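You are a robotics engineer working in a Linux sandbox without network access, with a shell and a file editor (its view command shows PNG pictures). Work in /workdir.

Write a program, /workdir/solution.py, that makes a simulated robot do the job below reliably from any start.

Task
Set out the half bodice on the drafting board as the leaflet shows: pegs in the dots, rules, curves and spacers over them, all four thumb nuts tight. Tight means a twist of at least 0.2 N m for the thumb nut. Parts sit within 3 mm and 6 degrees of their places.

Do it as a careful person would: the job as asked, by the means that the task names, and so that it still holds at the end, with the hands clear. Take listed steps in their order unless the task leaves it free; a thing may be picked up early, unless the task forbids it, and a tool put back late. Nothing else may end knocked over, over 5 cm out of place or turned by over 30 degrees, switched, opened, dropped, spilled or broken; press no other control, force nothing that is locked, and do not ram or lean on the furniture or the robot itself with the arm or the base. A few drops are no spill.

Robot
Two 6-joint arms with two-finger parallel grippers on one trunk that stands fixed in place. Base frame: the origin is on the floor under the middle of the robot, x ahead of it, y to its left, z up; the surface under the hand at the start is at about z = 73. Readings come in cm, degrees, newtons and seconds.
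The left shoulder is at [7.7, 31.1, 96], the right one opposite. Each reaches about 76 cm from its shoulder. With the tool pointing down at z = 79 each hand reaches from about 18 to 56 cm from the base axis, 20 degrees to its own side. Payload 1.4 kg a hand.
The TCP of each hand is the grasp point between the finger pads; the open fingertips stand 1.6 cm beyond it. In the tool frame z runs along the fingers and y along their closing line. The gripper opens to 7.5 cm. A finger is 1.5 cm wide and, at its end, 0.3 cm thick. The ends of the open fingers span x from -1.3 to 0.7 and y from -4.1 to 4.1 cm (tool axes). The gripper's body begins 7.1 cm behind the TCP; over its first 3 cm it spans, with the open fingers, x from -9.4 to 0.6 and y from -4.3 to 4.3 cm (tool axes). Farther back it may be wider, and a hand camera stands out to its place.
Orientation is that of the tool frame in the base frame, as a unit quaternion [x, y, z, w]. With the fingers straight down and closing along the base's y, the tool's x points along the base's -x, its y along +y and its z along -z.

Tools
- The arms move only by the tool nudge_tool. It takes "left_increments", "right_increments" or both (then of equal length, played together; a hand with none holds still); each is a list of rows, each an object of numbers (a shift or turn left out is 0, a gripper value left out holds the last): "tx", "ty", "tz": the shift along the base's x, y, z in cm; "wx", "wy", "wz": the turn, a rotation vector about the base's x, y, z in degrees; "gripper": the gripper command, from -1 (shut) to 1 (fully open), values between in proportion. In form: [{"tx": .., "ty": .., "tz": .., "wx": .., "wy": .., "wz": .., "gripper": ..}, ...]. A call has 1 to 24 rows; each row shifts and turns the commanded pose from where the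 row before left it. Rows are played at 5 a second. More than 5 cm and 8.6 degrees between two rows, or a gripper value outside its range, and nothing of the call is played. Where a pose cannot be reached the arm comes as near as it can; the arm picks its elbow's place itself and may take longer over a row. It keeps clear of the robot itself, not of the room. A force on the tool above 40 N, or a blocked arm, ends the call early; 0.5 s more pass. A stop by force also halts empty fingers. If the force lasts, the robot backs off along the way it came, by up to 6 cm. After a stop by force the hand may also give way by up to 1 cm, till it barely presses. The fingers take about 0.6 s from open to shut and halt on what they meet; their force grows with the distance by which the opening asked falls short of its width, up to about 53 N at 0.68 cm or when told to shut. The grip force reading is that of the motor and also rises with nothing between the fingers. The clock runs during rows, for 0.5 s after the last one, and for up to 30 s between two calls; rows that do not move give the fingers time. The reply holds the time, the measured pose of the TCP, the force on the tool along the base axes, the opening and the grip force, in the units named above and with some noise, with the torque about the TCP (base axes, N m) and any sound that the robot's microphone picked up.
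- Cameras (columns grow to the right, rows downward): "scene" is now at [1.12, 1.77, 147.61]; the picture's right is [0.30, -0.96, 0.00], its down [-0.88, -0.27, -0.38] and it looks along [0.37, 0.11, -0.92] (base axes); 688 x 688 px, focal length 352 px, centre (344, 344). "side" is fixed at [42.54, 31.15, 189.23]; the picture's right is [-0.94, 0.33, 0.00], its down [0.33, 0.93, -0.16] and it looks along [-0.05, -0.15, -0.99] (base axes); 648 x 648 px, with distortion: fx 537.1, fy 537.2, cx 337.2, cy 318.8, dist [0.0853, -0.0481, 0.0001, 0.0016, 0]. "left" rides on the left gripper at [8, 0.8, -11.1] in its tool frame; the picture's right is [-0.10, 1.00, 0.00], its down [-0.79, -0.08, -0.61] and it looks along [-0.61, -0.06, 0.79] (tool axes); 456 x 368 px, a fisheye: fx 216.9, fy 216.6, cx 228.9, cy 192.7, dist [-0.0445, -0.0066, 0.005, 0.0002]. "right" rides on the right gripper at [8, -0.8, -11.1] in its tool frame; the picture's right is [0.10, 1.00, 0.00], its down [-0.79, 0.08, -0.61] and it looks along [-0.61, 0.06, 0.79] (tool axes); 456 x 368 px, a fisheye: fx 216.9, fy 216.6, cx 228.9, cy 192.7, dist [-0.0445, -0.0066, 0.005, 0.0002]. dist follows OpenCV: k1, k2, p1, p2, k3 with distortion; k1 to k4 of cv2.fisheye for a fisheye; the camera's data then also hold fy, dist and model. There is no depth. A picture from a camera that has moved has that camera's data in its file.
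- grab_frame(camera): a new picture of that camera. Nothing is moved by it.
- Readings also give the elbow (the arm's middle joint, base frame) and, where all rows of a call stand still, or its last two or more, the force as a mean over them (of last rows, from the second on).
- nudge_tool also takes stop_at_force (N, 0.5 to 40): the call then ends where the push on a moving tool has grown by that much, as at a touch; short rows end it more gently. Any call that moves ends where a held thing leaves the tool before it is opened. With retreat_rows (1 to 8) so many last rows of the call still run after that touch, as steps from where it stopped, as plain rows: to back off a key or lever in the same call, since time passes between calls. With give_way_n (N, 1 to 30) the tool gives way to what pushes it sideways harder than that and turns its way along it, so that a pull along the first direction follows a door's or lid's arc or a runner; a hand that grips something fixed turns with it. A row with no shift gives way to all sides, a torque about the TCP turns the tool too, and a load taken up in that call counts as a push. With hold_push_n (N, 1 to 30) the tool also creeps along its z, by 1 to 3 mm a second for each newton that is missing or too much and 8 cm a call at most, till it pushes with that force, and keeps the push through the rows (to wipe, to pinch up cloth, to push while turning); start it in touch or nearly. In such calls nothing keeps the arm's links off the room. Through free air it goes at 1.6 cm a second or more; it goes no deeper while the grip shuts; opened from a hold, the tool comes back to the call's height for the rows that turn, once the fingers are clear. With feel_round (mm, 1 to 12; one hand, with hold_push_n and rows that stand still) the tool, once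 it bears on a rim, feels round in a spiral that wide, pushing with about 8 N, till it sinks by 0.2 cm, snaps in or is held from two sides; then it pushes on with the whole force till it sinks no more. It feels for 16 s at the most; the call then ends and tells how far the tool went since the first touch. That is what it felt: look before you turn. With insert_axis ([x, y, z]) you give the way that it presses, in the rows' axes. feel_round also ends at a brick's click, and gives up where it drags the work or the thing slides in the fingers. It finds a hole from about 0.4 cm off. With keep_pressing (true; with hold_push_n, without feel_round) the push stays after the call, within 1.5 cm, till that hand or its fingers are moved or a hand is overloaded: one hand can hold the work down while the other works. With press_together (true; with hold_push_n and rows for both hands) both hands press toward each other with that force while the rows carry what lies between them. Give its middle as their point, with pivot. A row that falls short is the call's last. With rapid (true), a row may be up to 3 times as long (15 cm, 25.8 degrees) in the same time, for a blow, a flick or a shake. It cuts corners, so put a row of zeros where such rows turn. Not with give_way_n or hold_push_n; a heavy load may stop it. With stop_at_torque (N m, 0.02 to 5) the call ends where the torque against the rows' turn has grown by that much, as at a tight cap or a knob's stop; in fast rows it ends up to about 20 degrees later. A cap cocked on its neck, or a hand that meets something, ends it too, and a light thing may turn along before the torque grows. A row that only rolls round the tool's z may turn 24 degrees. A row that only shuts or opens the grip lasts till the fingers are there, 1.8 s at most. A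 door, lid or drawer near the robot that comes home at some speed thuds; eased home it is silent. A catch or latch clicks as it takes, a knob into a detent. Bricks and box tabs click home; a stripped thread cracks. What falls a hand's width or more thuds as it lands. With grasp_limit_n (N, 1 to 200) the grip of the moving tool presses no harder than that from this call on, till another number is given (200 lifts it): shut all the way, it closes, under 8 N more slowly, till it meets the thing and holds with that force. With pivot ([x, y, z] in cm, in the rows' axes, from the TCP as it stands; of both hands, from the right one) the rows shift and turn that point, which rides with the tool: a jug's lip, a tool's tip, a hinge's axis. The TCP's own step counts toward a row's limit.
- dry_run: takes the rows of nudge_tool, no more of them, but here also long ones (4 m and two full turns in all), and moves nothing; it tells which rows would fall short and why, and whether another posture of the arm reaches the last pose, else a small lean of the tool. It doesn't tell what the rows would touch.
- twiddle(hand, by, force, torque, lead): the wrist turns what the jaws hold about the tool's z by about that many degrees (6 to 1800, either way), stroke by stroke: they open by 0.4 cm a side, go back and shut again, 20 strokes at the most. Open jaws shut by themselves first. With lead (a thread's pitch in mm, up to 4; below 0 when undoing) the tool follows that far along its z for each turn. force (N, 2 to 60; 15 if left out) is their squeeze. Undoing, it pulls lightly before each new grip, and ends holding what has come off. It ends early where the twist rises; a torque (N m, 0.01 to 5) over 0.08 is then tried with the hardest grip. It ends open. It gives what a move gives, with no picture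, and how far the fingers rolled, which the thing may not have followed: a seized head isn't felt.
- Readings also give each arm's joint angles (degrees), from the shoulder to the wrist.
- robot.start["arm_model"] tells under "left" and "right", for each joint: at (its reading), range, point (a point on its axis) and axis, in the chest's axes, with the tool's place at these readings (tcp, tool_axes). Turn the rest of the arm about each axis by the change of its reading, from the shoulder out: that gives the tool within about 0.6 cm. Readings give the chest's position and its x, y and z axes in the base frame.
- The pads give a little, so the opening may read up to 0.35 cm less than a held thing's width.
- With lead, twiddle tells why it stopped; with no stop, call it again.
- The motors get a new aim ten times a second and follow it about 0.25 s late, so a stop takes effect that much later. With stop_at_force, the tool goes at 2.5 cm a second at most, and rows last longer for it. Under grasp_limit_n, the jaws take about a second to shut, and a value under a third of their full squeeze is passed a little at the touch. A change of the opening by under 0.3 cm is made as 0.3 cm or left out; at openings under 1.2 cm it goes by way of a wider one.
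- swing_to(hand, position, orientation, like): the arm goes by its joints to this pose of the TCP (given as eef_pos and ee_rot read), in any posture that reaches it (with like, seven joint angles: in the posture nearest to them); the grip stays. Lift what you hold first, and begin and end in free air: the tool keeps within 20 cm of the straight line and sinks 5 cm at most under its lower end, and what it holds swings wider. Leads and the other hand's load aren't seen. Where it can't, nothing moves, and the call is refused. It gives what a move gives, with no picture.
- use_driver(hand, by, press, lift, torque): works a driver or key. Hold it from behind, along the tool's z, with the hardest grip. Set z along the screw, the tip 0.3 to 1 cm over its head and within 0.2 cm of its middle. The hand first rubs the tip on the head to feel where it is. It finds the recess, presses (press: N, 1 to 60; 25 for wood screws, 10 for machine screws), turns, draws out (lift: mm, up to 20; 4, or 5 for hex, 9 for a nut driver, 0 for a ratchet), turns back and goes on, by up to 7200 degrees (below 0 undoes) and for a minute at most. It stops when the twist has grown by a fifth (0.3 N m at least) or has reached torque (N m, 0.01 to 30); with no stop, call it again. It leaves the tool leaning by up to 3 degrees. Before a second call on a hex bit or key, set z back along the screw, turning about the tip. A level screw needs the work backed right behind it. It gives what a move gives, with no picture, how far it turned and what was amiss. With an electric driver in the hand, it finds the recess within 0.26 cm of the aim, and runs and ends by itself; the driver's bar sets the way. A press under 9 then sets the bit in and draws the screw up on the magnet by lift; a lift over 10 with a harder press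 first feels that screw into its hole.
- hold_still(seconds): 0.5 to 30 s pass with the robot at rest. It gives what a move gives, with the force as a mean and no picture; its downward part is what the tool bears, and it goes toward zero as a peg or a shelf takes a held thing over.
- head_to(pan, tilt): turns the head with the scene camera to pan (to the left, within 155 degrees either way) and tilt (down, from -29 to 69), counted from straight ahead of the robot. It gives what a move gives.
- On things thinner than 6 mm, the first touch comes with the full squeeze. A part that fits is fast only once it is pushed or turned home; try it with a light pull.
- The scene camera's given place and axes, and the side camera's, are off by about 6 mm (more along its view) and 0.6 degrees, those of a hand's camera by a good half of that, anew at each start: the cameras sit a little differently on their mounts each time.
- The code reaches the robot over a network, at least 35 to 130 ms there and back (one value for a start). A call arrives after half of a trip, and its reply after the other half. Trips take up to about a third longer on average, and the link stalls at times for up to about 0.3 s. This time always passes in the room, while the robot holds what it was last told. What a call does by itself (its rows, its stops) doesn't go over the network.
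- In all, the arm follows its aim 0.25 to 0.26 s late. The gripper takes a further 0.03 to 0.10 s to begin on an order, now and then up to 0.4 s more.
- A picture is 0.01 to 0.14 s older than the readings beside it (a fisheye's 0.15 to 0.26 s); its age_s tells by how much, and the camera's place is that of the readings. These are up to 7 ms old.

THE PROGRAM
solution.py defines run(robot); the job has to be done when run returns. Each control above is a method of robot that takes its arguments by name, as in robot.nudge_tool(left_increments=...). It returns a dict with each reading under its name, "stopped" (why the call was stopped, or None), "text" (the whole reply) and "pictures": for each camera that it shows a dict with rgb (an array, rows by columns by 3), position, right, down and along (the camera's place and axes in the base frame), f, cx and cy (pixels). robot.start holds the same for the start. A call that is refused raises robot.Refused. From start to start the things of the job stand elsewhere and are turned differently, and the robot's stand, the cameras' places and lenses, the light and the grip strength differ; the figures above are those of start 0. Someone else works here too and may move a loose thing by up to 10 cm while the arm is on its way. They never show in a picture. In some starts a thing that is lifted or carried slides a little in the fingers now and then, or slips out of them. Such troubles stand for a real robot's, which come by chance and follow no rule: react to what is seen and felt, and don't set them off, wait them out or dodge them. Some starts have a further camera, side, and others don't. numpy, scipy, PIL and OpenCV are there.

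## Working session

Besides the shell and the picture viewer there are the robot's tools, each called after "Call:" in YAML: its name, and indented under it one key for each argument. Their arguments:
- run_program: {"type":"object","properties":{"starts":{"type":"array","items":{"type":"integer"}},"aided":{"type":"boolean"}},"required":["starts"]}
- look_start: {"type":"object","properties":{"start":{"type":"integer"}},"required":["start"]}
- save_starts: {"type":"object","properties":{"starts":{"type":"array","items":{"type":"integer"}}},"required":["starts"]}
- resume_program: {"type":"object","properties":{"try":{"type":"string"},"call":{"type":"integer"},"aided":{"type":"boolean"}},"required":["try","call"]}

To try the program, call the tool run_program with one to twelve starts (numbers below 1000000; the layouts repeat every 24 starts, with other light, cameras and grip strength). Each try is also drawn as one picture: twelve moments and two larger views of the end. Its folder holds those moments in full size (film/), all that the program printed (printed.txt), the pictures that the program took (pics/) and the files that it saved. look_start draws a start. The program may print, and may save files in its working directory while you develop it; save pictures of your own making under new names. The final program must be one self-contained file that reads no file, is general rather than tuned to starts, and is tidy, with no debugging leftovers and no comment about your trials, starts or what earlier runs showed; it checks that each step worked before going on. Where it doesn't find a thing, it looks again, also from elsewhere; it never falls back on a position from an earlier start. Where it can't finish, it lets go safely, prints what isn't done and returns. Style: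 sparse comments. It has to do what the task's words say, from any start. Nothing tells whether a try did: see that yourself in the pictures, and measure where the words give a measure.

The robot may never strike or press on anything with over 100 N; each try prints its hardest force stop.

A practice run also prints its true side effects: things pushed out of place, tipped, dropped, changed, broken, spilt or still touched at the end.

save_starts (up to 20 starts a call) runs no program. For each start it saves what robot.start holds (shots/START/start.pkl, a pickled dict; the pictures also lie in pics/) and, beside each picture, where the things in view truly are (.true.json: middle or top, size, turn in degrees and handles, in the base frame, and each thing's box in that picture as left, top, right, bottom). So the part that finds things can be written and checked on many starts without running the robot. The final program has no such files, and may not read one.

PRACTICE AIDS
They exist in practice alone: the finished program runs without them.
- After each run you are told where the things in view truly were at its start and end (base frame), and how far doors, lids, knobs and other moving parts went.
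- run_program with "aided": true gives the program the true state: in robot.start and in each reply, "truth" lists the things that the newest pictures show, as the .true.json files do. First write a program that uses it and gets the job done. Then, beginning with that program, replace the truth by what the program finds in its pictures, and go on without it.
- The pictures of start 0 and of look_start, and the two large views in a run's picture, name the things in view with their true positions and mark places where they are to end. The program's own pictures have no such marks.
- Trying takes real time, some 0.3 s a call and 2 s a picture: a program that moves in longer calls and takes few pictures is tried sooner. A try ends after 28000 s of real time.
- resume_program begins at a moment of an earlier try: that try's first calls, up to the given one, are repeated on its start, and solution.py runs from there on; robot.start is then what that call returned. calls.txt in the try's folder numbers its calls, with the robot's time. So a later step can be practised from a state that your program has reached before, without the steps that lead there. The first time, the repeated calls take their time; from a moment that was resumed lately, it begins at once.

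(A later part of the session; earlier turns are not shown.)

```bash
cd /workdir; cat src/d_pic.py src/e_arm.py
```

```text
# ---------------------------------------------------------------- seeing

class Picture:
    def __init__(self, data):
        self.rgb = data["rgb"].astype(np.float32)
        self.balance(self.rgb.reshape(-1, 3))
        self.f = np.array([data["f"], data.get("fy", data["f"])])
        self.c = np.array([data["cx"], data["cy"]])
        self.fisheye = np.array(data["dist"]) if data.get("model") == "fisheye" else None
        axes = Rotation.from_matrix(np.c_[data["right"], data["down"], data["along"]]).as_matrix()
        self.place = pose(axes, data["position"])
        self.open = np.zeros(self.grey.shape, np.uint8)
        self.open[4:-4, 4:-4] = 1
        if self.fisheye is not None:
            v, u = np.indices(self.grey.shape)
            self.open[np.hypot(u - self.c[0], v - self.c[1]) > 1.02 * self.f[0]] = 0

    def balance(self, samples):
        """Take out the colour cast, given pixels that are mostly grey."""
        lit = samples[(samples.mean(1) > 30) & (samples.max(1) < 250)]
        if len(lit):
            self.rgb = self.rgb / np.median(lit / lit.mean(1, keepdims=True), 0)
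        self.grey = self.rgb.mean(2)

    def bend(self, t):
        k, s = self.fisheye, t * t
        return 1 + s * (k[0] + s * (k[1] + s * (k[2] + s * k[3])))

    def project(self, X):
        if self.fisheye is None:
            return X[..., :2] / np.maximum(X[..., 2:], 1.0) * self.f + self.c
        r = np.hypot(X[..., 0], X[..., 1]) + 1e-9
        t = np.minimum(np.arctan2(r, X[..., 2]), 1.5)
        return X[..., :2] * (t * self.bend(t) / r)[..., None] * self.f + self.c

    def pixel(self, X):
        return self.project(apply(inv(self.place), X))

    @staticmethod
    def sample(image, uv):
        uv = np.atleast_2d(uv).astype(np.float32)
        return cv2.remap(image, uv.reshape(len(uv), -1, 2), None, cv2.INTER_LINEAR).reshape(uv.shape[:-1] + image.shape[2:])

    def span(self, length, z):
        """About how many pixels a length at height z covers."""
        return int(length * self.f[0] / (self.place[2, 3] - z)) | 1

    def shows(self, X):
        return self.sample(self.open, self.pixel(X)) > 0

    def hide_hull(self, X, grow=3):
        hull = cv2.convexHull(np.rint(self.pixel(X)).astype(np.int32))
        cv2.fillConvexPoly(self.open, hull, 0)
        cv2.polylines(self.open, [hull], True, 0, 2 * grow)

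    def colour(self, hue, pure=False):
        """How much of this hue each pixel holds; greys give 0. With pure, shading and neighbouring hues are left out."""
        if hue is None:
            return 60 / (self.rgb.max(2) + 15)
        a, b = self.rgb @ np.float32([0.707, -0.707, 0]), self.rgb @ np.float32([0.408, 0.408, -0.816])
        c, s = float(np.cos(rad(hue))), float(np.sin(rad(hue)))
        along, across = a * c + b * s, b * c - a * s
        if not pure:
            return np.maximum(along - 0.7 * np.abs(across), 0)
        below, above = (float(np.tan(rad(gap))) for gap in HUE_GAPS[hue])
        return np.maximum(along - np.maximum(across / above, -across / below), 0) / (self.grey + 15)

    def patches(self, hue, size):
        """Near 1 where this hue is at its strongest within size pixels, 0 where it is missing."""
        amount = self.colour(hue, True)
        return amount / (cv2.dilate(cv2.blur(amount, (3, 3)), np.ones((size, size))) + 0.04)

    def dark_marks(self, size):
        closed = cv2.morphologyEx(self.grey, cv2.MORPH_CLOSE, np.ones((size, size)))
        return (closed - self.grey) / (closed + 20)

    def contrast(self):
        level = np.log(self.grey + 20)
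        return np.clip(level - cv2.GaussianBlur(level, (0, 0), 3), -0.15, 0.15)

    def search(self, layers, z, area, yaws, step=0.3):
        """Slide weighted point patterns over the plane at height z. Gives the best score and pose at each place."""
        half = int(max(norm(X[:, :2], axis=1).max() for _, X, _ in layers) / step) + 2
        xs, ys = (np.arange(lo - half * step, hi + half * step, step) for lo, hi in area)
        uv = self.pixel(vec(xs[:, None], ys, z))
        seen = self.sample(self.open, uv)
        view = np.dstack([cv2.GaussianBlur(self.sample(image, uv) * seen, (0, 0), 0.7) for image, _, _ in layers])
        best = None
        for yaw in yaws:
            pattern = np.zeros((2 * half + 1, 2 * half + 1, len(layers)), np.float32)
            for k, (_, X, weights) in enumerate(layers):
                i, j = np.rint(X @ about(2, yaw)[:2].T / step + half).astype(int).T
                np.add.at(pattern, (i, j, k), weights)
            score = cv2.matchTemplate(view, pattern, cv2.TM_CCORR)
            if best is None:
                best, turn = score, np.full(score.shape, yaw)
            turn[score > best] = yaw
            best = np.maximum(best, score)
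        peaks = np.argwhere(best == cv2.dilate(best, np.ones((7, 7))))
        peaks = sorted(map(tuple, peaks), key=lambda p: -best[p])[:12]
        return [(best[i, j], flat(xs[i + half], ys[j + half], z, turn[i, j])) for i, j in peaks]

    def trace(self, image, T, X, D, reach, least, ridge=False, own=None):
        """Look across an outline for where image falls outward, for a dark line, or for any change in a colour image.

        With own, only places count where that falls outward too.
        """
        P = apply(T, X)
        keep = self.shows(P)
        if not keep.any():
            return X[keep], X[keep, :2], X[keep, :2], np.zeros(0, bool)
        X, D, P = X[keep], D[keep], P[keep]
        uv = self.pixel(P)
        t = unit(self.pixel(P + 0.01 * D @ T[:3, :3].T) - uv)
        n = t[:, ::-1] * (-1, 1)
        s = np.arange(-reach - 3, reach + 3.01, 0.25)
        m = len(s) - 24

        def across(values):
            profile = sum(self.sample(values, (uv + k * t)[:, None] + s[:, None] * n[:, None]) for k in (-1, 0, 1)) / 3
            return lambda k: profile[:, 12 + k:12 + k + m]

        at = across(image)
        if ridge:
            high, low = np.minimum(at(-10), at(10)), (at(-2) + at(0) + at(2)) / 3
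            score = at(-8) + at(8) - at(-2) - at(2)
        elif image.ndim == 3:
            high, low = norm(at(-6) - at(6), axis=2), 0
            score = norm(at(-3) + at(-1) - at(1) - at(3), axis=2)
        else:
            high, low = at(-6), at(6)
            score = at(-4) + at(-2) - at(2) - at(4)
        good = high - low > least[0] + least[1] * np.maximum(high, low)
        if own is not None:
            at = across(own)
            good &= at(-8) > 1.3 * at(8) + 0.03
        good[:, 1:-1] &= (score[:, 1:-1] >= score[:, :-2]) & (score[:, 1:-1] >= score[:, 2:])
        good[:, [0, -1]] = False
        i, j = np.arange(len(X)), np.argmax(good * score / (1 + (s[12:-12] / reach) ** 2), 1).clip(1, m - 2)
        a, b, c = score[i, j - 1], score[i, j], score[i, j + 1]
        off = s[12 + j] + 0.25 * np.clip((a - c) / (2 * (a - 2 * b + c) - 1e-6), -0.5, 0.5)
        return X, uv + off[:, None] * n, n, good[i, j]

    def fit(self, start, frame, doubt, edges, reaches):
        """Move a model from start till its edges lie on the picture's.

        doubt: how far it may turn about and shift along the axes of frame. Gives the pose, the share of the
        visible edge points that agree, their number, and the doubt that is left.
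        """
        T, total, prior = start, np.zeros(6), 1 / np.square(doubt)
        H = np.diag(prior)
        for reach in reaches:
            X, U, n, found = joined(edges(T, reach))
            if found.sum() < 6:
                return start, 0.0, 0, np.array(doubt)
            for _ in range(3):
                P = apply(T, X)
                uv = self.pixel(P)
                r = np.sum((uv - U) * n, 1)
                G = np.stack([np.sum((self.pixel(P + 1e-3 * e) - uv) * n, 1) * 1e3 for e in frame[:3, :3].T], 1)
                J = np.c_[np.cross(apply(inv(frame), P), G), G]
                w = found / (1 + (r / (0.4 * reach)) ** 2) ** 2 / (0.45 * reach) ** 2
                H = J.T @ (J * w[:, None]) + np.diag(prior)
                total -= np.linalg.solve(H, J.T @ (w * r) + prior * total)
                T = frame @ pose(rot(total[:3]), total[3:]) @ inv(frame) @ start
        agree = found & (np.abs(r) < 0.8)
        return T, agree.mean(), int(agree.sum()), np.sqrt(np.diag(inv(H)))

    def fit_board(self, start, frame, doubt, reaches):
        white = self.rgb.min(2)

        def edges(T, reach):
            eye = apply(inv(T), self.place[:3, 3])
            X, D = BOARD_RIM
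            sheer = np.sum((eye - X) * np.cross(D, UP), 1) < 0
            return [self.trace(white, T, *LINES, reach, (4, 0.1), ridge=True),
                    self.trace(white, T, DOT_RIMS[0], -DOT_RIMS[1], min(reach, 3), (8, 0.25)),
                    self.trace(white, T, X[sheer], D[sheer], reach, (4, 0.1))]

        return self.fit(start, frame, doubt, edges, reaches)

    def fit_part(self, shape, start, frame, doubt, reaches, floor=0):
        own = self.colour(shape.hue, True)

        def edges(T, reach):
            X, D = shape.silhouette(apply(inv(T), self.place[:3, 3]))
            shown = apply(T, X)[:, 2] > floor
            X, D = X[shown], D[shown]
            if reach > 3:
                return [self.trace(own, T, X, D, reach, (0.04, 0.25))]
            holes = [] if shape is PEG else [self.trace(self.rgb, T, *shape.hole_rims(), reach, (12, 0))]
            return [self.trace(self.rgb, T, X, D, reach, (10, 0), own=own)] + holes

        return self.fit(start, frame, doubt, edges, reaches)

    def find_board(self, yaws):
        X, D = BOARD_RIM
        out = 0.6 * np.cross(D, UP)
        marks = np.vstack([LINES[0], np.repeat(list(PINS.values()), 8, 0)])
        layers = [(self.dark_marks(7), marks, 3 / len(marks)),
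                  (4 * self.contrast(), np.vstack([X - out, X + out]), np.repeat([1, -1], len(X)) / len(X))]
        return self.search(layers, TOP, ((18, 58), (-20, 50)), yaws)[0][1]

    def aim_at_board(self, board):
        """Turn the camera by a few degrees so that the board's lines fall on dark lines of the picture."""
        dark = (self.dark_marks(7) > 0.2) & (cv2.dilate(self.grey, np.ones((5, 5))) > 90) & (self.open > 0)
        nearness = np.exp(-cv2.distanceTransform((~dark).astype(np.uint8), cv2.DIST_L2, 3) ** 2 / 18)
        turns = rot(rad(grid(np.arange(-9, 9.1, 0.75), np.arange(-9, 9.1, 0.75), np.arange(-6, 7, 2))))
        P = apply(inv(self.place) @ board, LINES[0][::2])
        score = self.sample(nearness, self.project(P @ turns)).sum(1)
        self.place = self.place @ pose(turns[score.argmax()])

    def fingertip(self, tool, opening, side):
        """The pixel of a finger's front corner, where it stands against something bright."""
        tip, root = self.pixel(apply(tool, [fingertip(opening, side), (0.2, side * (opening / 2 + 0.3), -1.3)]))
        way = unit(tip - root)
        along, across = np.arange(-22, 14, 0.25), np.arange(-14, 14, 0.25)
        uv = tip + along[:, None, None] * way + across[:, None] * way[::-1] * (-1, 1)
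        patch = self.sample(self.grey, uv)
        dark, bright = np.percentile(patch[:24], 10), np.median(patch[-60:])
        labels = cv2.connectedComponents((patch < (dark + bright) / 2).astype(np.uint8))[1]
        finger = labels == np.bincount(labels[:8].ravel(), labels[:8].ravel() > 0).argmax()
        end = np.flatnonzero(finger.any(1))[-1]
        if bright < 1.8 * dark or not 30 < end < len(along) - 4 or finger[end - 6].sum() > 28:
            return None
        return uv[end, 0] + (np.nonzero(finger[end - 8:end + 1])[1].mean() * (uv[0, 1] - uv[0, 0]))


def fingertip(opening, side):
    return vec(0.62, side * (opening / 2 + 0.1), 1.55)


# ---------------------------------------------------------------- moving

# What the readings miss: joint offsets, sag under gravity, the foot's lean and place, the camera's mount.
USUAL_ERRORS = np.r_[np.zeros(6), 0.006, 0.018, 0.14, np.zeros(11)]
DOWN, SHOULDER_STIFFNESS = np.eye(6)[1], 8000
ERROR_SPREAD = np.r_[rad([0.8, 1, 1.2, 3, 1.5, 3]), 0.004, 0.012, 0.07, rad([0.4, 0.7]), 1.5, 1, 0.7, rad([0.35] * 3), 0.3, 0.3, 0.6]


class Arm:
    """One arm: its readings, a calibrated model of where it truly is, and aims that take up its joints' friction."""

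    def __init__(self, robot, hand):
        self.robot, self.hand = robot, hand
        start = robot.start
        self.side = 1 if hand == "left" else -1
        self.foot = np.array(start["arm_model"][hand]["point"][0]) * (1, 1, 0) + start["chest position"]
        self.q = np.zeros(6)
        self.read(start)
        self.aim = self.reading
        self.given_mount = inv(self.reading) @ Picture(start["pictures"][hand]).place
        self.set_errors(USUAL_ERRORS)
        self.bias, self.wrist_lag = np.zeros(6), FRICTION.copy()
        self.parked, self.astray, self.load, self.gripped = False, False, None, None

    def read(self, reply):
        h, s = self.hand, -self.side
        self.reply = reply
        self.opening = reply[h + "_gripper_width"]
        self.reading = pose(Rotation.from_quat(reply[h + "_ee_rot"]).as_matrix(), reply[h + "_eef_pos"])
        q = rad((np.array(reply[h + "_joint angles"])[[0, 1, 3, 4, 5, 6]] - (0, 0, 0, 0, 90, 0)) * (s, 1, 1, 1, s, s))
        J = jacobian(q, np.zeros((1, 3)))[0]
        miss = self.reading[:3, 3] - self.foot - chain(q)[2][:3, 3]
        q += J.T @ np.linalg.solve(J @ J.T + 100 * np.eye(3), miss)
        self.q = np.clip(self.q, q - BACKLASH, q + BACKLASH)

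    def set_errors(self, x):
        self.errors = x
        self.stand = pose(rot([x[9], x[10], 0]), self.foot + x[11:14])
        self.mount = self.given_mount @ pose(rot(x[14:17]), x[17:20])

    def sag(self, q):
        axes, places, T = chain(q)
        shoulder, elbow, wrist = (places[..., j, :] for j in (1, 2, 3))
        masses = [(shoulder + elbow) / 2, elbow, wrist, T[..., :3, 3] - 11 * T[..., :3, 2] - 4 * T[..., :3, 0]]
        out = self.errors[:6] + 0 * q
        for j, weights in ((1, (1.0, 0.8, 1.1, 0.9)), (2, (0, 0, 1.1, 0.9)), (3, (0, 0, 0, 0.9))):
            lever = sum(w * (m - places[..., j, :]) for w, m in zip(weights, masses))
            out[..., j] += self.errors[5 + j] * np.sum(np.cross(UP, lever) * axes[..., j, :], -1) / 100
        return out

    def true(self, q):
        return self.stand @ chain(q + self.sag(q))[2]

    def solve(self, T, rounds=3):
        q = exact = unchain(inv(self.stand) @ T)
        for _ in range(rounds):
            q = exact - self.sag(q)
        return q

    @property
    def tool(self):
        return self.true(self.q)

    def calibrate(self, views, board, board_doubt):
        """Fit the errors to views of the board and of the fingertips. Gives the board's pose and how many views agree."""
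        Q, seen = np.array([v.q for v in views]), np.array([v.board for v in views])
        tips = [(fingertip(v.opening, side), uv) for v in views for side, uv in v.tips if uv is not None]
        usual = np.r_[USUAL_ERRORS, board[:2, 3], yaw_of(board)]
        spread = np.r_[ERROR_SPREAD, board_doubt, board_doubt, board_doubt / 80]

        def misses(x):
            self.set_errors(x[:-3])
            D = inv(self.true(Q) @ self.mount) @ flat(x[-3], x[-2], TOP, x[-1]) @ inv(seen)
            at_tips = [(views[0].project(apply(inv(self.mount), X)) - uv) / 0.5 for X, uv in tips]
            return np.concatenate([D[:, :3, 3].ravel() / 0.05, deg(rotvec(D[:, :3, :3])).ravel() / 0.1, *at_tips])

        def costs(z):
            m = misses(usual + z * spread)
            drift = (self.true(Q) - chain(Q)[2])[:, :3, 3].mean(0) - self.foot
            return np.r_[np.sign(m) * 2 * np.sqrt(np.log1p(m * m / 4)), z, drift / 0.5]

        x = usual + spread * least_squares(costs, (np.r_[self.errors, usual[-3:]] - usual) / spread).x
        agree = norm(misses(x)[:3 * len(views)].reshape(-1, 3), axis=1) < 4
        return flat(x[-3], x[-2], TOP, x[-1]), agree.sum()

    def send(self, aims, opening=None, **options):
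        """Play joint aims. False if the robot stopped on the way."""
        rows = []
        for A in shift(self.foot) @ chain(np.asarray(aims))[2]:
            step = np.r_[A[:3, 3] - self.aim[:3, 3], deg(rotvec(A[:3, :3] @ self.aim[:3, :3].T))]
            n = int(max(norm(step[:3]) / 4.9, norm(step[3:]) / 8.5)) + 1
            step = np.round(step / n, 2)
            rows += [dict(zip(("tx", "ty", "tz", "wx", "wy", "wz"), map(float, step))) for _ in range(n)]
            self.aim = pose(rot(n * rad(step[3:])) @ self.aim[:3, :3], self.aim[:3, 3] + n * step[:3])
        if opening is not None:
            rows[0]["gripper"] = float(np.clip(opening / 3.75 - 1, -1, 1))
        for k in range(0, len(rows), 24):
            reply = self.robot.nudge_tool(**{self.hand + "_increments": rows[k:k + 24]}, **options)
            cut_short = bool(reply["stopped"]) or "out of reach" in reply["text"]
            if cut_short:
                note("SHORT", reply["text"].split("\n")[1][:200])  #D
                break
        self.read(reply)
        if cut_short:
            self.aim, self.astray = self.reading, True
        return not cut_short

    def find_aim(self):
        """After a call was cut short the commanded pose is only roughly known: set it anew."""
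        goal = lift(0.5) @ self.reading
        try:
            self.read(self.robot.swing_to(hand=self.hand, position=goal[:3, 3].tolist(),
                                          orientation=Rotation.from_matrix(goal[:3, :3]).as_quat().tolist()))
            self.aim, self.astray = goal, False
        except self.robot.Refused:
            pass

    def follow(self, path, rest=2, free=True, **options):
        """Play joint targets, each aim leading its joint by the friction in the direction it travels."""
        at, run, aims = self.q, np.zeros(6), []
        for q in path:
            step = np.where(np.abs(q - at) > rad(0.06), q - at, 0)
            at, run = at + step, np.where(step * run < 0, 0, run) + step
            aims.append(q + self.bias + np.sign(run) * FRICTION)
            self.q = np.clip(self.q, q - rad(0.7), q + rad(0.7))
        done = self.send(aims + aims[-1:] * rest, **options)
        if done and rest and free:
            self.bias += 0.5 * (np.abs(run) > rad(1.2)) * np.clip(path[-1] - self.q, -rad(0.8), rad(0.8))
        return done

    def line(self, T, speed=2.0, **options):
        A = self.tool
        span = max(norm(T[:3, 3] - A[:3, 3]), deg(norm(rotvec(T[:3, :3] @ A[:3, :3].T))) / 3) / speed
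        return self.follow(self.solve(between(A, T, eased(int(1.5 * span) + 2))), **options)

    def hold(self, rows=2, **options):
        """Stand still with the aims in the middle of the friction."""
        return self.send([self.q + self.bias] * rows, **options)

    def arc_misses(self, q, points, targets):
        """By how much points of the tool's frame would pass their targets if the shoulder alone lowered them."""
        for _ in range(2):
            way = jacobian(q, points)[:, :, 1]
            off = apply(self.true(q), points) - targets
            turn = -off[:, 2:] / way[:, 2:]
            q = q + DOWN * turn.mean()
        return (off + way * turn)[:, :2]

    def wrist_step(self, points, targets):
        """The wrist's turns that mend those misses, how far each moves the points, and how far all together do."""
        miss = self.arc_misses(self.q, points, targets).ravel()
        J = np.stack([self.arc_misses(self.q + 1e-3 * e, points, targets).ravel() - miss for e in np.eye(6)[3:]], 1) * 1e3
        step = -np.linalg.solve(J.T @ J + np.diag([1, 1, 1 if len(points) > 1 else 1e4]), J.T @ miss)
        return step, norm((J * step).reshape(-1, 2, 3), axis=1).max(0), norm((J @ step).reshape(-1, 2), axis=1).max()

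    def trim(self, points, targets, within):
        """Mend the misses by the wrist. A joint sticks under a small step, so it backs off and lands anew till it is right."""
        for _ in range(12):
            step, effects, miss = self.wrist_step(points, targets)
            if miss < within or np.abs(step).max() > rad(2):
                break
            moving = np.r_[0, 0, 0, effects >= min(0.65 * within, effects.max())]
            goal = self.q + moving * np.r_[0, 0, 0, step]
            back, home = goal + self.bias - moving * (FRICTION + rad(2.2)), goal + self.bias + moving * self.wrist_lag
            self.q = self.q - moving * rad(3)
            self.send([back, back, home, home, home])
            self.wrist_lag += 0.3 * moving * np.clip(goal - self.q, -rad(0.5), rad(0.5))

    def dip(self, point, z, force=4.0):
        """Lower a point of the tool's frame to height z by the shoulder alone, pressing lightly. Gives its height."""
        lever = -jacobian(self.q, [point])[0, 2, 1]
        spare = force * lever / SHOULDER_STIFFNESS
        height = apply(self.tool, point)[2]
        for _ in range(6):
            turn = max(min((height - z) / lever, spare + 0.4 / lever), spare)
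            self.follow(self.q + np.outer((0.4, 0.7, 1), DOWN * turn), rest=1, free=False)
            before, height = height, apply(self.tool, point)[2]
            if height < z + 0.15 or height > before - 0.07:
                break
        return height

    def look(self):
        picture = Picture(self.robot.grab_frame(camera=self.hand)["pictures"][self.hand])
        tool = self.tool
        picture.q, picture.opening, picture.place = self.q, self.opening, tool @ self.mount
        picture.whole = picture.open.copy()
        for side in (-1, 1):
            for k in (0, 4, 6):
                picture.hide_hull(apply(tool, finger_points(self.opening, FINGER[k:k + (5 if k == 0 else 3)], [side])), 2)
        picture.hide_hull(apply(tool, np.vstack([HOUSING * (1, 1.3, 1), grid((-8, 0), (-4, 4), (-20,))])))
        return picture
```

```bash
cd /workdir; cat src/f_table.py src/g_plan.py
```

```text
# ---------------------------------------------------------------- what stands where

WORK_AREA = ((14, 82), (-55, 84))
LEAFLET = box(6.0, 21.5) + (6.0, 0, 0)
LEAFLET_TOP = TABLE + 36
CARRY = TOP + 6.0


class Thing:
    def __init__(self, name, shape, pose=None):
        self.name, self.shape, self.pose = name, shape, pose
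        self.lifted = self.placed = False


class Relief:
    """Heights of everything on the table, also widened by some margins."""
    STEP, CORNER, MARGINS = 0.2, np.array([-30.0, -90.0]), (0.2, 0.4, 0.6, 1.2)

    def __init__(self, solids):
        z = np.full((650, 1000), TABLE, np.float32)
        for outline, top in sorted(solids, key=lambda solid: solid[1]):
            cells = np.rint(((outline[:, :2] - self.CORNER) / self.STEP - 0.5)[:, ::-1] * 16).astype(np.int32)
            cv2.fillPoly(z, [cells], float(top), shift=4)
        sizes = [2 * round(m / self.STEP) - 1 for m in self.MARGINS]
        self.maps = [cv2.dilate(z, cv2.getStructuringElement(cv2.MORPH_ELLIPSE, (s, s))) for s in sizes]

    def depth(self, X, level):
        """How deep the deepest of each set of points lies in something."""
        cell = ((X[..., :2] - self.CORNER) / self.STEP).astype(int)
        return (self.maps[level][cell[..., 0].clip(0, 649), cell[..., 1].clip(0, 999)] - X[..., 2]).max(-1)

    def crowding(self, T, opening):
        """What it costs to have the hand at each of the poses T; infinite where it would touch something."""
        tips, roots = apply(T, finger_points(opening, FINGER[:5])), apply(T, finger_points(opening, FINGER[5:]))
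        body = apply(T, BODY)
        hit = (self.depth(tips, 0) > 0.25) | (self.depth(roots, 2) > -0.2) | (self.depth(body, 2) > -0.5)
        tight = 4.0 * (self.depth(tips, 1) > 0.25) + 1.5 * (self.depth(tips, 2) > 0.25)
        tight += 2.0 * (self.depth(roots, 3) > -0.5) + 2.0 * (self.depth(body, 3) > -1.5)
        room = off_plate(np.concatenate([roots, body], -2))
        return np.where(hit | (room < 0.3), np.inf, tight + 4 * np.maximum(1.8 - room, 0) ** 2)


def off_plate(X, under=-np.inf):
    """How far each set of points keeps from the plate that the arms stand on."""
    x, y, z = np.moveaxis(X, -1, 0)
    return np.where(z > under, np.max([x - PLATE_X, np.abs(y) - PLATE_Y, z - PLATE_Z[1]], 0), np.inf).min(-1)


def hide_thing(picture, shape, T, margin=0.3):
    X = apply(T, shape.core)
    sizes = 1.2 * picture.f[0] * (shape.width / 2 + margin) / norm(X - picture.place[:3, 3], axis=1)
    for uv, size in zip(np.rint(picture.pixel(X)).astype(int), sizes):
        cv2.circle(picture.open, uv.tolist(), int(size) + 2, 0, -1)


def hide_prism(picture, outline, low, high):
    X = resample(outline, 2.0)[0] * (1, 1, 0)
    picture.hide_hull(np.vstack([X + low * UP, X + high * UP]), 1)


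def band(X, D, inside, outside):
    """Points just inside an outline, which count for it, and just outside, which count against it."""
    out = np.cross(D, UP)
    return np.vstack([X - inside * out, X + outside * out]), np.repeat([1, -1], len(X)) / len(X)


def find_slabs(picture, shape, area, z):
    """Scores and poses of where such a rule or curve may lie at height z, the best first."""
    X, weights = band(shape.outline, shape.ways, 0.45, 0.7)
    layers = [(np.minimum(picture.patches(shape.hue, picture.span(5, z)) / 0.6, 1) - 0.5, X, weights)]
    yaws = rad(np.arange(0, 180 if shape.reversible or shape.lopsided else 360, 3))
    return [(score, levelled(T, z)) for score, T in picture.search(layers, z + 0.7 * THICK, area, yaws) if score > 0.3]


def find_discs(picture, shape, area, z):
    """The same for a nut or a spacer, which has to stand out from the ground on nearly all sides."""
    step, radius = 0.15, shape.width / 2
    xs, ys = (np.arange(lo - 3, hi + 3, step) for lo, hi in area)
    uv = picture.pixel(vec(xs[:, None], ys, z + 0.6 * shape.height))
    if shape is SPACER:
        image = -np.log(picture.rgb.max(2) + 10) - 0.5 * np.ptp(picture.rgb, axis=2) / (picture.grey + 15)
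    else:
        image = picture.patches(GOLD, picture.span(5, z))
    view, seen = cv2.GaussianBlur(picture.sample(image, uv), (0, 0), 1.3), picture.sample(picture.open, uv) > 0
    steps = []
    for way in ring(0, 1, 16)[0][:, :2]:
        inner, outer = (-np.rint(way * r / step).astype(int) for r in (0.62 * radius, radius + 0.75))
        steps.append((np.roll(view, inner, (0, 1)) - np.roll(view, outer, (0, 1))) * np.roll(seen, inner, (0, 1)))
    score = cv2.GaussianBlur(np.sort(np.minimum(steps, 0.7), 0)[2:8].mean(0), (0, 0), 1)[20:-20, 20:-20]
    peaks = np.argwhere((score == cv2.dilate(score, np.ones((21, 21)))) & (score > 0.15))
    return [(score[i, j], shift((xs[i + 20], ys[j + 20], z))) for i, j in sorted(map(tuple, peaks), key=lambda p: -score[p])]


def find_leaflet(picture, board):
    y = np.arange(-25, 25.1, 0.5)
    weights = np.where(np.abs(y) < 21.3, 1.0, -1.0) / len(y)
    layers = [(picture.contrast(), np.vstack([vec(0.5, y, 0), vec(-0.7, y, 0)]), np.r_[weights, -weights])]
    return picture.search(layers, TABLE, ((board[0, 3] + 19, 78), (-20, 50)), rad(np.arange(-24, 25, 1.5)))[0][1]


def find_rack(picture):
    X, weights = band(*resample(RACK, 0.4), 0.6, 1.3)
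    layers = [(np.minimum(picture.colour(WOOD, True) / 0.13, 1) - 0.5, X, weights)]
    score, T = picture.search(layers, RACK_TOP - 0.6, WORK_AREA, rad(np.arange(0, 180, 2)))[0]
    return levelled(T, TABLE) if score > 0.35 else None


def polar(arm, T):
    """A tool pose as reach, heading, height, yaw from that heading, tilt and roll."""
    x, y, z = T[:3, 3] - arm.foot * (1, 1, 0)
    heading = np.arctan2(y, x)
    yaw, pitch, roll = Rotation.from_matrix(T[:3, :3] @ about(1, np.pi)).as_euler("ZYX")
    return np.array([np.hypot(x, y), heading, z, wrap(yaw - heading), -pitch, roll])


def from_polar(arm, c):
    r, heading, z, yaw, tilt, roll = np.moveaxis(np.asarray(c, float), -1, 0)
    R = about(2, heading + yaw) @ about(1, -tilt) @ about(0, roll) @ about(1, np.pi)
    return pose(R, vec(r * np.cos(heading), r * np.sin(heading), z) + arm.foot * (1, 1, 0))


class Table:
    """The robot's knowledge of the table, and its ways of moving and looking over it."""

    def __init__(self, robot):
        self.robot = robot
        self.arms = [Arm(robot, "left"), Arm(robot, "right")]
        self.board = self.leaflet = self.rack = None
        self.scene_error = np.eye(4)
        self.things = []

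    def relief(self, without=None):
        solids = []
        if self.board is not None:
            solids += [(apply(self.board, BOARD), TOP), (apply(self.leaflet, LEAFLET), LEAFLET_TOP)]
            solids += [(apply(self.board, PEG.outline + STUDS[s]), TOP + STUD_HEIGHT[s]) for s in STUDS]
        if self.rack is not None:
            solids.append((apply(self.rack, RACK), RACK_TOP))
        for thing in self.things:
            if thing is not without and thing.pose is not None:
                X = apply(thing.pose, thing.shape.outline + thing.shape.height * UP)
                solids.append((X, X[:, 2].max()))
        return Relief(solids)

    def travel(self, arm, T, opening=None):
        """Swing round the arm's foot to T, drawing in or rising where something is in the way."""
        for other in self.arms:
            if other is not arm and not other.parked and not arm.parked is None:
                self.park(other)
        arm.parked = False
        if arm.astray:
            arm.find_aim()
        a, b = polar(arm, arm.tool), polar(arm, T)
        relief = self.relief(arm.load and arm.load[0])
        fingers = finger_points(max(arm.opening, opening or 0), FINGER[::2])
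        carried = fingers[:1] if arm.load is None else apply(arm.load[1], arm.load[0].shape.outline[::3])
        t = np.linspace(0, 1, 41)[:, None]
        hump = np.minimum(1, 4 * np.minimum(t, 1 - t))
        options = []
        for inward, upward in ((0, 0), (0, 3), (4, 1), (-4, 1), (8, 2), (0, 8), (-8, 4), (14, 4), (8, 10), (20, 8)):
            s = t if inward == upward == 0 else np.clip(1.3 * t - 0.15, 0, 1)
            path = from_polar(arm, a + s * (b - a) + np.sin(hump * np.pi / 2) * (-inward, 0, upward, 0, 0, 0))
            hand, load = apply(path, np.vstack([fingers, BODY])), apply(path, carried)
            faults = np.maximum(-slack(arm.solve(path, 1)), 0) + np.maximum(relief.depth(hand, 3) + 1.0, 0)
            faults += np.maximum(relief.depth(load, 3) + 1.0, 0)
            faults += np.maximum(1.2 - np.minimum(off_plate(hand), off_plate(load, PLATE_Z[0] - 1.3)), 0)
            options.append((faults[2:-2].sum() + 0.01 * len(options), path))
            if options[-1][0] < 0.2:
                break
        q = arm.solve(min(options, key=lambda option: option[0])[1])
        strides = np.abs(deg(np.diff(q, axis=0))) / (4.5, 4.5, 6, 6, 6, 7)
        s = np.r_[0, np.cumsum(strides.max(1) + 1e-6)]
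        at = s[-1] * eased(int(1.4 * s[-1]) + 3)
        if not arm.follow(np.stack([np.interp(at, s, joint) for joint in q.T], 1), opening=opening):
            raise Trouble(f"the {arm.hand} arm was stopped on its way: {arm.reply['stopped']}")

    def park(self, arm):
        arm.parked = None
        self.travel(arm, from_polar(arm, (29, arm.side * rad(85), 97, 0, 0, 0)))
        arm.parked = True

    def scene(self):
        for arm in self.arms:
            if not arm.parked:
                self.park(arm)
        picture = Picture(self.robot.grab_frame(camera="scene")["pictures"]["scene"])
        picture.place = picture.place @ self.scene_error
        u, v = picture.pixel(grid(range(22, 58), range(-35, 65), [TABLE])).astype(int).clip(0, len(picture.grey) - 1).T
        picture.balance(picture.rgb[v, u])
        hide_prism(picture, box(PLATE_X, PLATE_Y), *PLATE_Z)
        return picture

    def hide_known(self, picture, without=None, only_placed=False):
        for thing in self.things:
            if thing is not without and thing.pose is not None and (thing.placed or not only_placed):
                hide_thing(picture, thing.shape, thing.pose)

    def see_board(self, picture, wide=False):
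        """The board's pose as this hand picture shows it, or None."""
        camera = picture.place
        frame = shift(camera[:3, 3] + 14 * camera[:3, 2])
        doubt, reaches = np.r_[[rad(0.3)] * 3, 0.4, 0.4, 0.15], (7, 4, 2, 1.5)
        if wide:
            picture.aim_at_board(self.board)
            doubt, reaches = np.r_[[rad(4)] * 3, 2, 2, 2], (10, 8, 6, 4, 2, 1.5)
        T, share, count, left = picture.fit_board(self.board, frame, doubt, reaches)
        T, picture.place = camera @ inv(picture.place) @ T, camera
        picture.quality = share, count, left
        return T if share > 0.6 and count > (90 if wide else 25) else None

    def viewpoints(self, arm, count):
        """Poses, as unlike as can be, from which the hand camera sees much of the board."""
        n, rng = 6000, np.random.default_rng(0)
        T = from_polar(arm, rng.uniform((22, -1.1, 84, -1.8, -0.25, 0), (60, 1.3, 91, 1.8, 0.65, 0), (n, 6)))
        q = arm.solve(T, 1)
        picture = Picture(self.robot.start["pictures"][arm.hand])
        X = apply(inv(T @ arm.mount) @ self.board, LINES[0][::4])
        uv = picture.project(X)
        seen = ((norm(uv - (228, 140), axis=-1) < 170) & (uv[..., 1] < 210) & (uv[..., 1] > 10) & (norm(X, axis=-1) < 38)).mean(1)
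        hand = apply(T, BODY)
        free = (slack(q) > 4) & (self.relief().depth(hand + (4, 0, 0), 3) < -6) & (hand[..., 0].min(1) > PLATE_X + 1)
        good = np.flatnonzero(free & (seen >= min(0.5, np.sort(seen[free])[-60])))
        chosen = [good[np.argmax(seen[good] + 0.02 * T[good, 2, 3] - 0.2 * np.abs(q[good, 5]))]]
        spread = q[good] * (1, 2, 1, 2, 2, 1)
        while len(chosen) < count:
            gaps = norm(spread[:, None] - q[chosen] * (1, 2, 1, 2, 2, 1), axis=2).min(1)
            chosen.append(good[gaps.argmax()])
        return T[chosen]

    def calibrate(self, arm, board_doubt):
        views, agree = [], 0
        for k, T in enumerate(self.viewpoints(arm, 18)):
            self.travel(arm, T, opening=(7.5, 2.5)[k % 2])
            arm.hold()
            view = arm.look()
            seen = self.see_board(view, wide=True)
            if seen is None:
                continue
            view.board = inv(view.place) @ seen
            view.tips = [(side, view.fingertip(arm.tool, view.opening, side)) for side in (-1, 1)]
            views.append(view)
            board, agree = arm.calibrate(views, self.board, board_doubt)
            if agree >= 10:
                break
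        if agree < 6:
            raise Trouble(f"the {arm.hand} hand's camera does not make out the board")
        self.board = board
        return views

    def survey(self):
        """Find the board and the leaflet, calibrate both arms and the head camera on the board."""
        picture = self.scene()
        self.board = picture.find_board(rad(np.arange(0, 360, 2)))
        self.leaflet = find_leaflet(picture, self.board)
        doubt = (1e-4, 1e-4, 0.03, 0.5, 0.5, 1e-3)
        self.board = levelled(picture.fit_board(self.board, self.board, doubt, (4, 3, 2, 1.5))[0], TOP)
        self.calibrate(self.arms[0], 1.0)
        self.calibrate(self.arms[1], 0.02)
        doubt = np.r_[[rad(0.6)] * 3, 0.6, 0.6, 0.9]
        seen = picture.fit_board(self.board, picture.place, doubt, (8, 6, 4, 2, 1.5))[0]
        self.scene_error = inv(picture.place) @ self.board @ inv(seen) @ picture.place
        picture.place = picture.place @ self.scene_error
        self.leaflet = find_leaflet(picture, self.board)


# ---------------------------------------------------------------- choosing grips

TILTS = rad([-20, -10, 0, 10, 20, 28, 35, 42, 48])


def grip_height(shape):
    return 2.7 if shape is PEG else 0.35 if shape is NUT else 0


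def hand_over(tilt):
    """The tool's pose with the fingertips on the ground and the pads around the origin."""
    R = pointing(0, tilt)
    middle = R @ (np.interp(deg(tilt), (-22, 0, 45), (TIP_BACK, 0, TIP_FRONT)), 0, TIP_Z)
    lowest = min((R @ (x, 0, TIP_Z))[2] for x in (TIP_FRONT, TIP_BACK))
    return pose(R, (-middle[0], 0, -lowest))


def grips(shape):
    """Tool poses in the part's frame, and what each costs."""
    hands = np.array([hand_over(tilt) for tilt in TILTS])
    costs = (deg(TILTS) / 22) ** 2 + 1.0 * (TILTS < 0)
    if shape.round:
        return lift(grip_height(shape)) @ hands, costs
    off_centre = norm(shape.spine, axis=1)
    bend = np.abs(np.gradient(np.unwrap(shape.headings))) / 0.5
    by_hole = norm(shape.spine[:, None] - shape.holes, axis=2).min(1)
    k = np.flatnonzero((off_centre < 7) & (bend < 0.25) & (by_hole > 0.9))[::2]
    ways = [0] if shape.reversible else [0, np.pi]
    spots = np.concatenate([flat(*shape.spine[k].T, shape.headings[k] + way) for way in ways])
    spot_costs = np.tile((off_centre[k] / 3) ** 2 + 5 * bend[k] + 0.5 * (by_hole[k] < 2), len(ways))
    return (spots[:, None] @ hands).reshape(-1, 4, 4), (spot_costs[:, None] + costs).ravel()


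def turns(shape):
    """The turns that leave the part looking the same."""
    return flat(0, 0, 0, rad(np.arange(0, 360, 10 if shape.round else 180 if shape.reversible else 360)))


def gape(shape):
    return shape.width + (1.6 if shape is PEG else 1.0)


def pose_costs(arm, relief, T, opening):
    """What it costs to come straight down to each of the poses T."""
    shape, T = T.shape[:-2], T.reshape(-1, 4, 4)
    costs = np.full(len(T), np.inf)
    k = np.flatnonzero(slack(arm.solve(T, 0)) > -8)
    if len(k):
        q = arm.solve(T[k], 2)
        high = lift(np.maximum(CARRY + 1.6 - T[k, 2, 3], 2)) @ T[k]
        room = np.minimum(slack(q), slack(arm.solve(high, 2)))
        k, q, room = k[room > 0], q[room > 0], room[room > 0]
    if len(k):
        straight = np.maximum(48 - deg(q[:, 2]), 0) / 12
        costs[k] = relief.crowding(T[k], opening) + 3 / (1 + room / 3) + straight + 0.3 * q[:, 5] ** 2 + 2 * q[:, 4] ** 2
    return costs.reshape(shape)


def grip_costs(arm, relief, shape, places, G, opening):
    """For each place of the part and each grip: the cost, and the part's pose turned to suit."""
    turned = places[..., None, :, :] @ turns(shape)
    costs = pose_costs(arm, relief, turned[..., None, :, :] @ G, opening)
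    return costs.min(-2), np.take_along_axis(turned, costs.argmin(-2)[..., None, None], -3)


def round_nut(seat, yaw, grip, height=0.2):
    """The tool's pose round a nut that stands at that height over its seat."""
    return flat(*seat[:3, 3], yaw) @ lift(height) @ grip


def turning_room(arm, relief, seat, grip):
    """The longest row of yaws, clockwise, through which the hand can turn a nut."""
    x, y = seat[:2, 3] - arm.foot[:2]
    yaws = np.arctan2(y, x) + rad(np.arange(100, -101, -5))
    T = round_nut(seat, yaws, grip)
    free = np.isfinite(relief.crowding(T, gape(NUT))) & (off_plate(apply(T, BODY)) > 1.3)
    free &= np.minimum(slack(arm.solve(T)), slack(arm.solve(lift(2) @ T))) > 4
    return max((row[good] for row, good in zip(*(np.split(a, np.flatnonzero(~free)) for a in (yaws, free)))), key=len)


def put_costs(arm, relief, shape, goal, G):
    """The same for the goal. A rule may lean on its pins so that the hand clears the plate; a nut needs room to turn."""
    if shape is NUT:
        rooms = [turning_room(arm, relief, goal, grip) for grip in G]
        ends = np.array([flat(*goal[:3, 3], yaws[max(len(yaws) // 2 - 6, 0)] if len(yaws) else 0) for yaws in rooms])
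        strokes = np.array([80 / len(yaws) if len(yaws) > 6 else np.inf for yaws in rooms])
        return strokes + pose_costs(arm, relief, ends @ G, gape(NUT)), ends
    leans = np.zeros(1) if shape.round else np.array([0, -4, 4, -7, 7])
    first, axis = shape.holes[0], unit(shape.holes[-1] - shape.holes[0])
    goals = goal @ shift(first) @ pose(rot(np.outer(rad(leans), axis))) @ shift(-first)
    costs, ends = grip_costs(arm, relief, shape, goals, G, shape.width + 0.7)
    costs += (leans[:, None] / 4) ** 2
    return costs.min(0), ends[costs.argmin(0), np.arange(len(G))]


class Leg:
    """One pick and put: the arm, the tool's pose in the part's frame, the part's pose at both ends."""

    def __init__(self, cost, arm, grip, start, end, final):
        self.cost, self.arm, self.grip, self.start, self.end, self.final = cost, arm, grip, start, end, final


def resting_places(board, relief, shape):
    """Bare spots of the board where a part can be laid down for a new grip."""
    yaws = [0] if shape.round else rad(np.arange(0, 180 if shape.reversible else 360, 22.5))
    x, y, yaw = grid(np.arange(-15, 20, 2.5), np.arange(-6, 10, 2.5), yaws).T
    places = board @ flat(x, y, 0, yaw)
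    return places[relief.depth(apply(places, np.vstack([shape.outline[::2], shape.holes])), 3) < 0.1]


def plan(arms, relief, board, thing, goal):
    """The first leg of the cheapest way to bring a thing to goal, directly or by way of the board."""
    shape = thing.shape
    G, own = grips(shape)
    picks = {arm: grip_costs(arm, relief, shape, thing.pose, G, gape(shape)) for arm in arms}
    puts = {arm: put_costs(arm, relief, shape, goal, G) for arm in arms}
    legs = []
    for arm in arms:
        costs = own + picks[arm][0] + puts[arm][0]
        k = costs.argmin()
        legs.append(Leg(costs[k], arm, G[k], picks[arm][1][k], puts[arm][1][k], True))
    if shape is not PEG and min(leg.cost for leg in legs) > 8:
        places = resting_places(board, relief, shape)
        onward = np.full(len(places), 60.0)
        for arm in arms:
            costs = own + puts[arm][0]
            k = promising(costs, G)
            if len(k) and len(places):
                onward = np.minimum(onward, (costs[k] + grip_costs(arm, relief, shape, places, G[k], gape(shape))[0]).min(1))
        keep = np.argsort(onward + 0.1 * norm(places[:, :3, 3] - board[:3, 3], axis=1))[:200]
        for arm in arms:
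            costs = own + picks[arm][0]
            k = promising(costs, G)
            if len(k) and len(keep):
                there, ends = grip_costs(arm, relief, shape, places[keep], G[k], gape(shape))
                total = 5 + costs[k] + there + onward[keep, None]
                i, j = np.unravel_index(total.argmin(), total.shape)
                legs.append(Leg(total[i, j], arm, G[k[j]], picks[arm][1][k[j]], ends[i, j], False))
    best = min(legs, key=lambda leg: leg.cost)
    return best if np.isfinite(best.cost) else None


def promising(costs, G):
    """The cheapest few grips, no two of them much alike."""
    chosen = []
    for k in np.argsort(costs)[:np.isfinite(costs).sum()]:
        if len(chosen) < 8 and all(norm(G[k, :3, 3] - G[j, :3, 3]) / 2 + norm(G[k, :3, :3] - G[j, :3, :3]) * 2.5 > 1 for j in chosen):
            chosen.append(k)
    return np.array(chosen, int)
```

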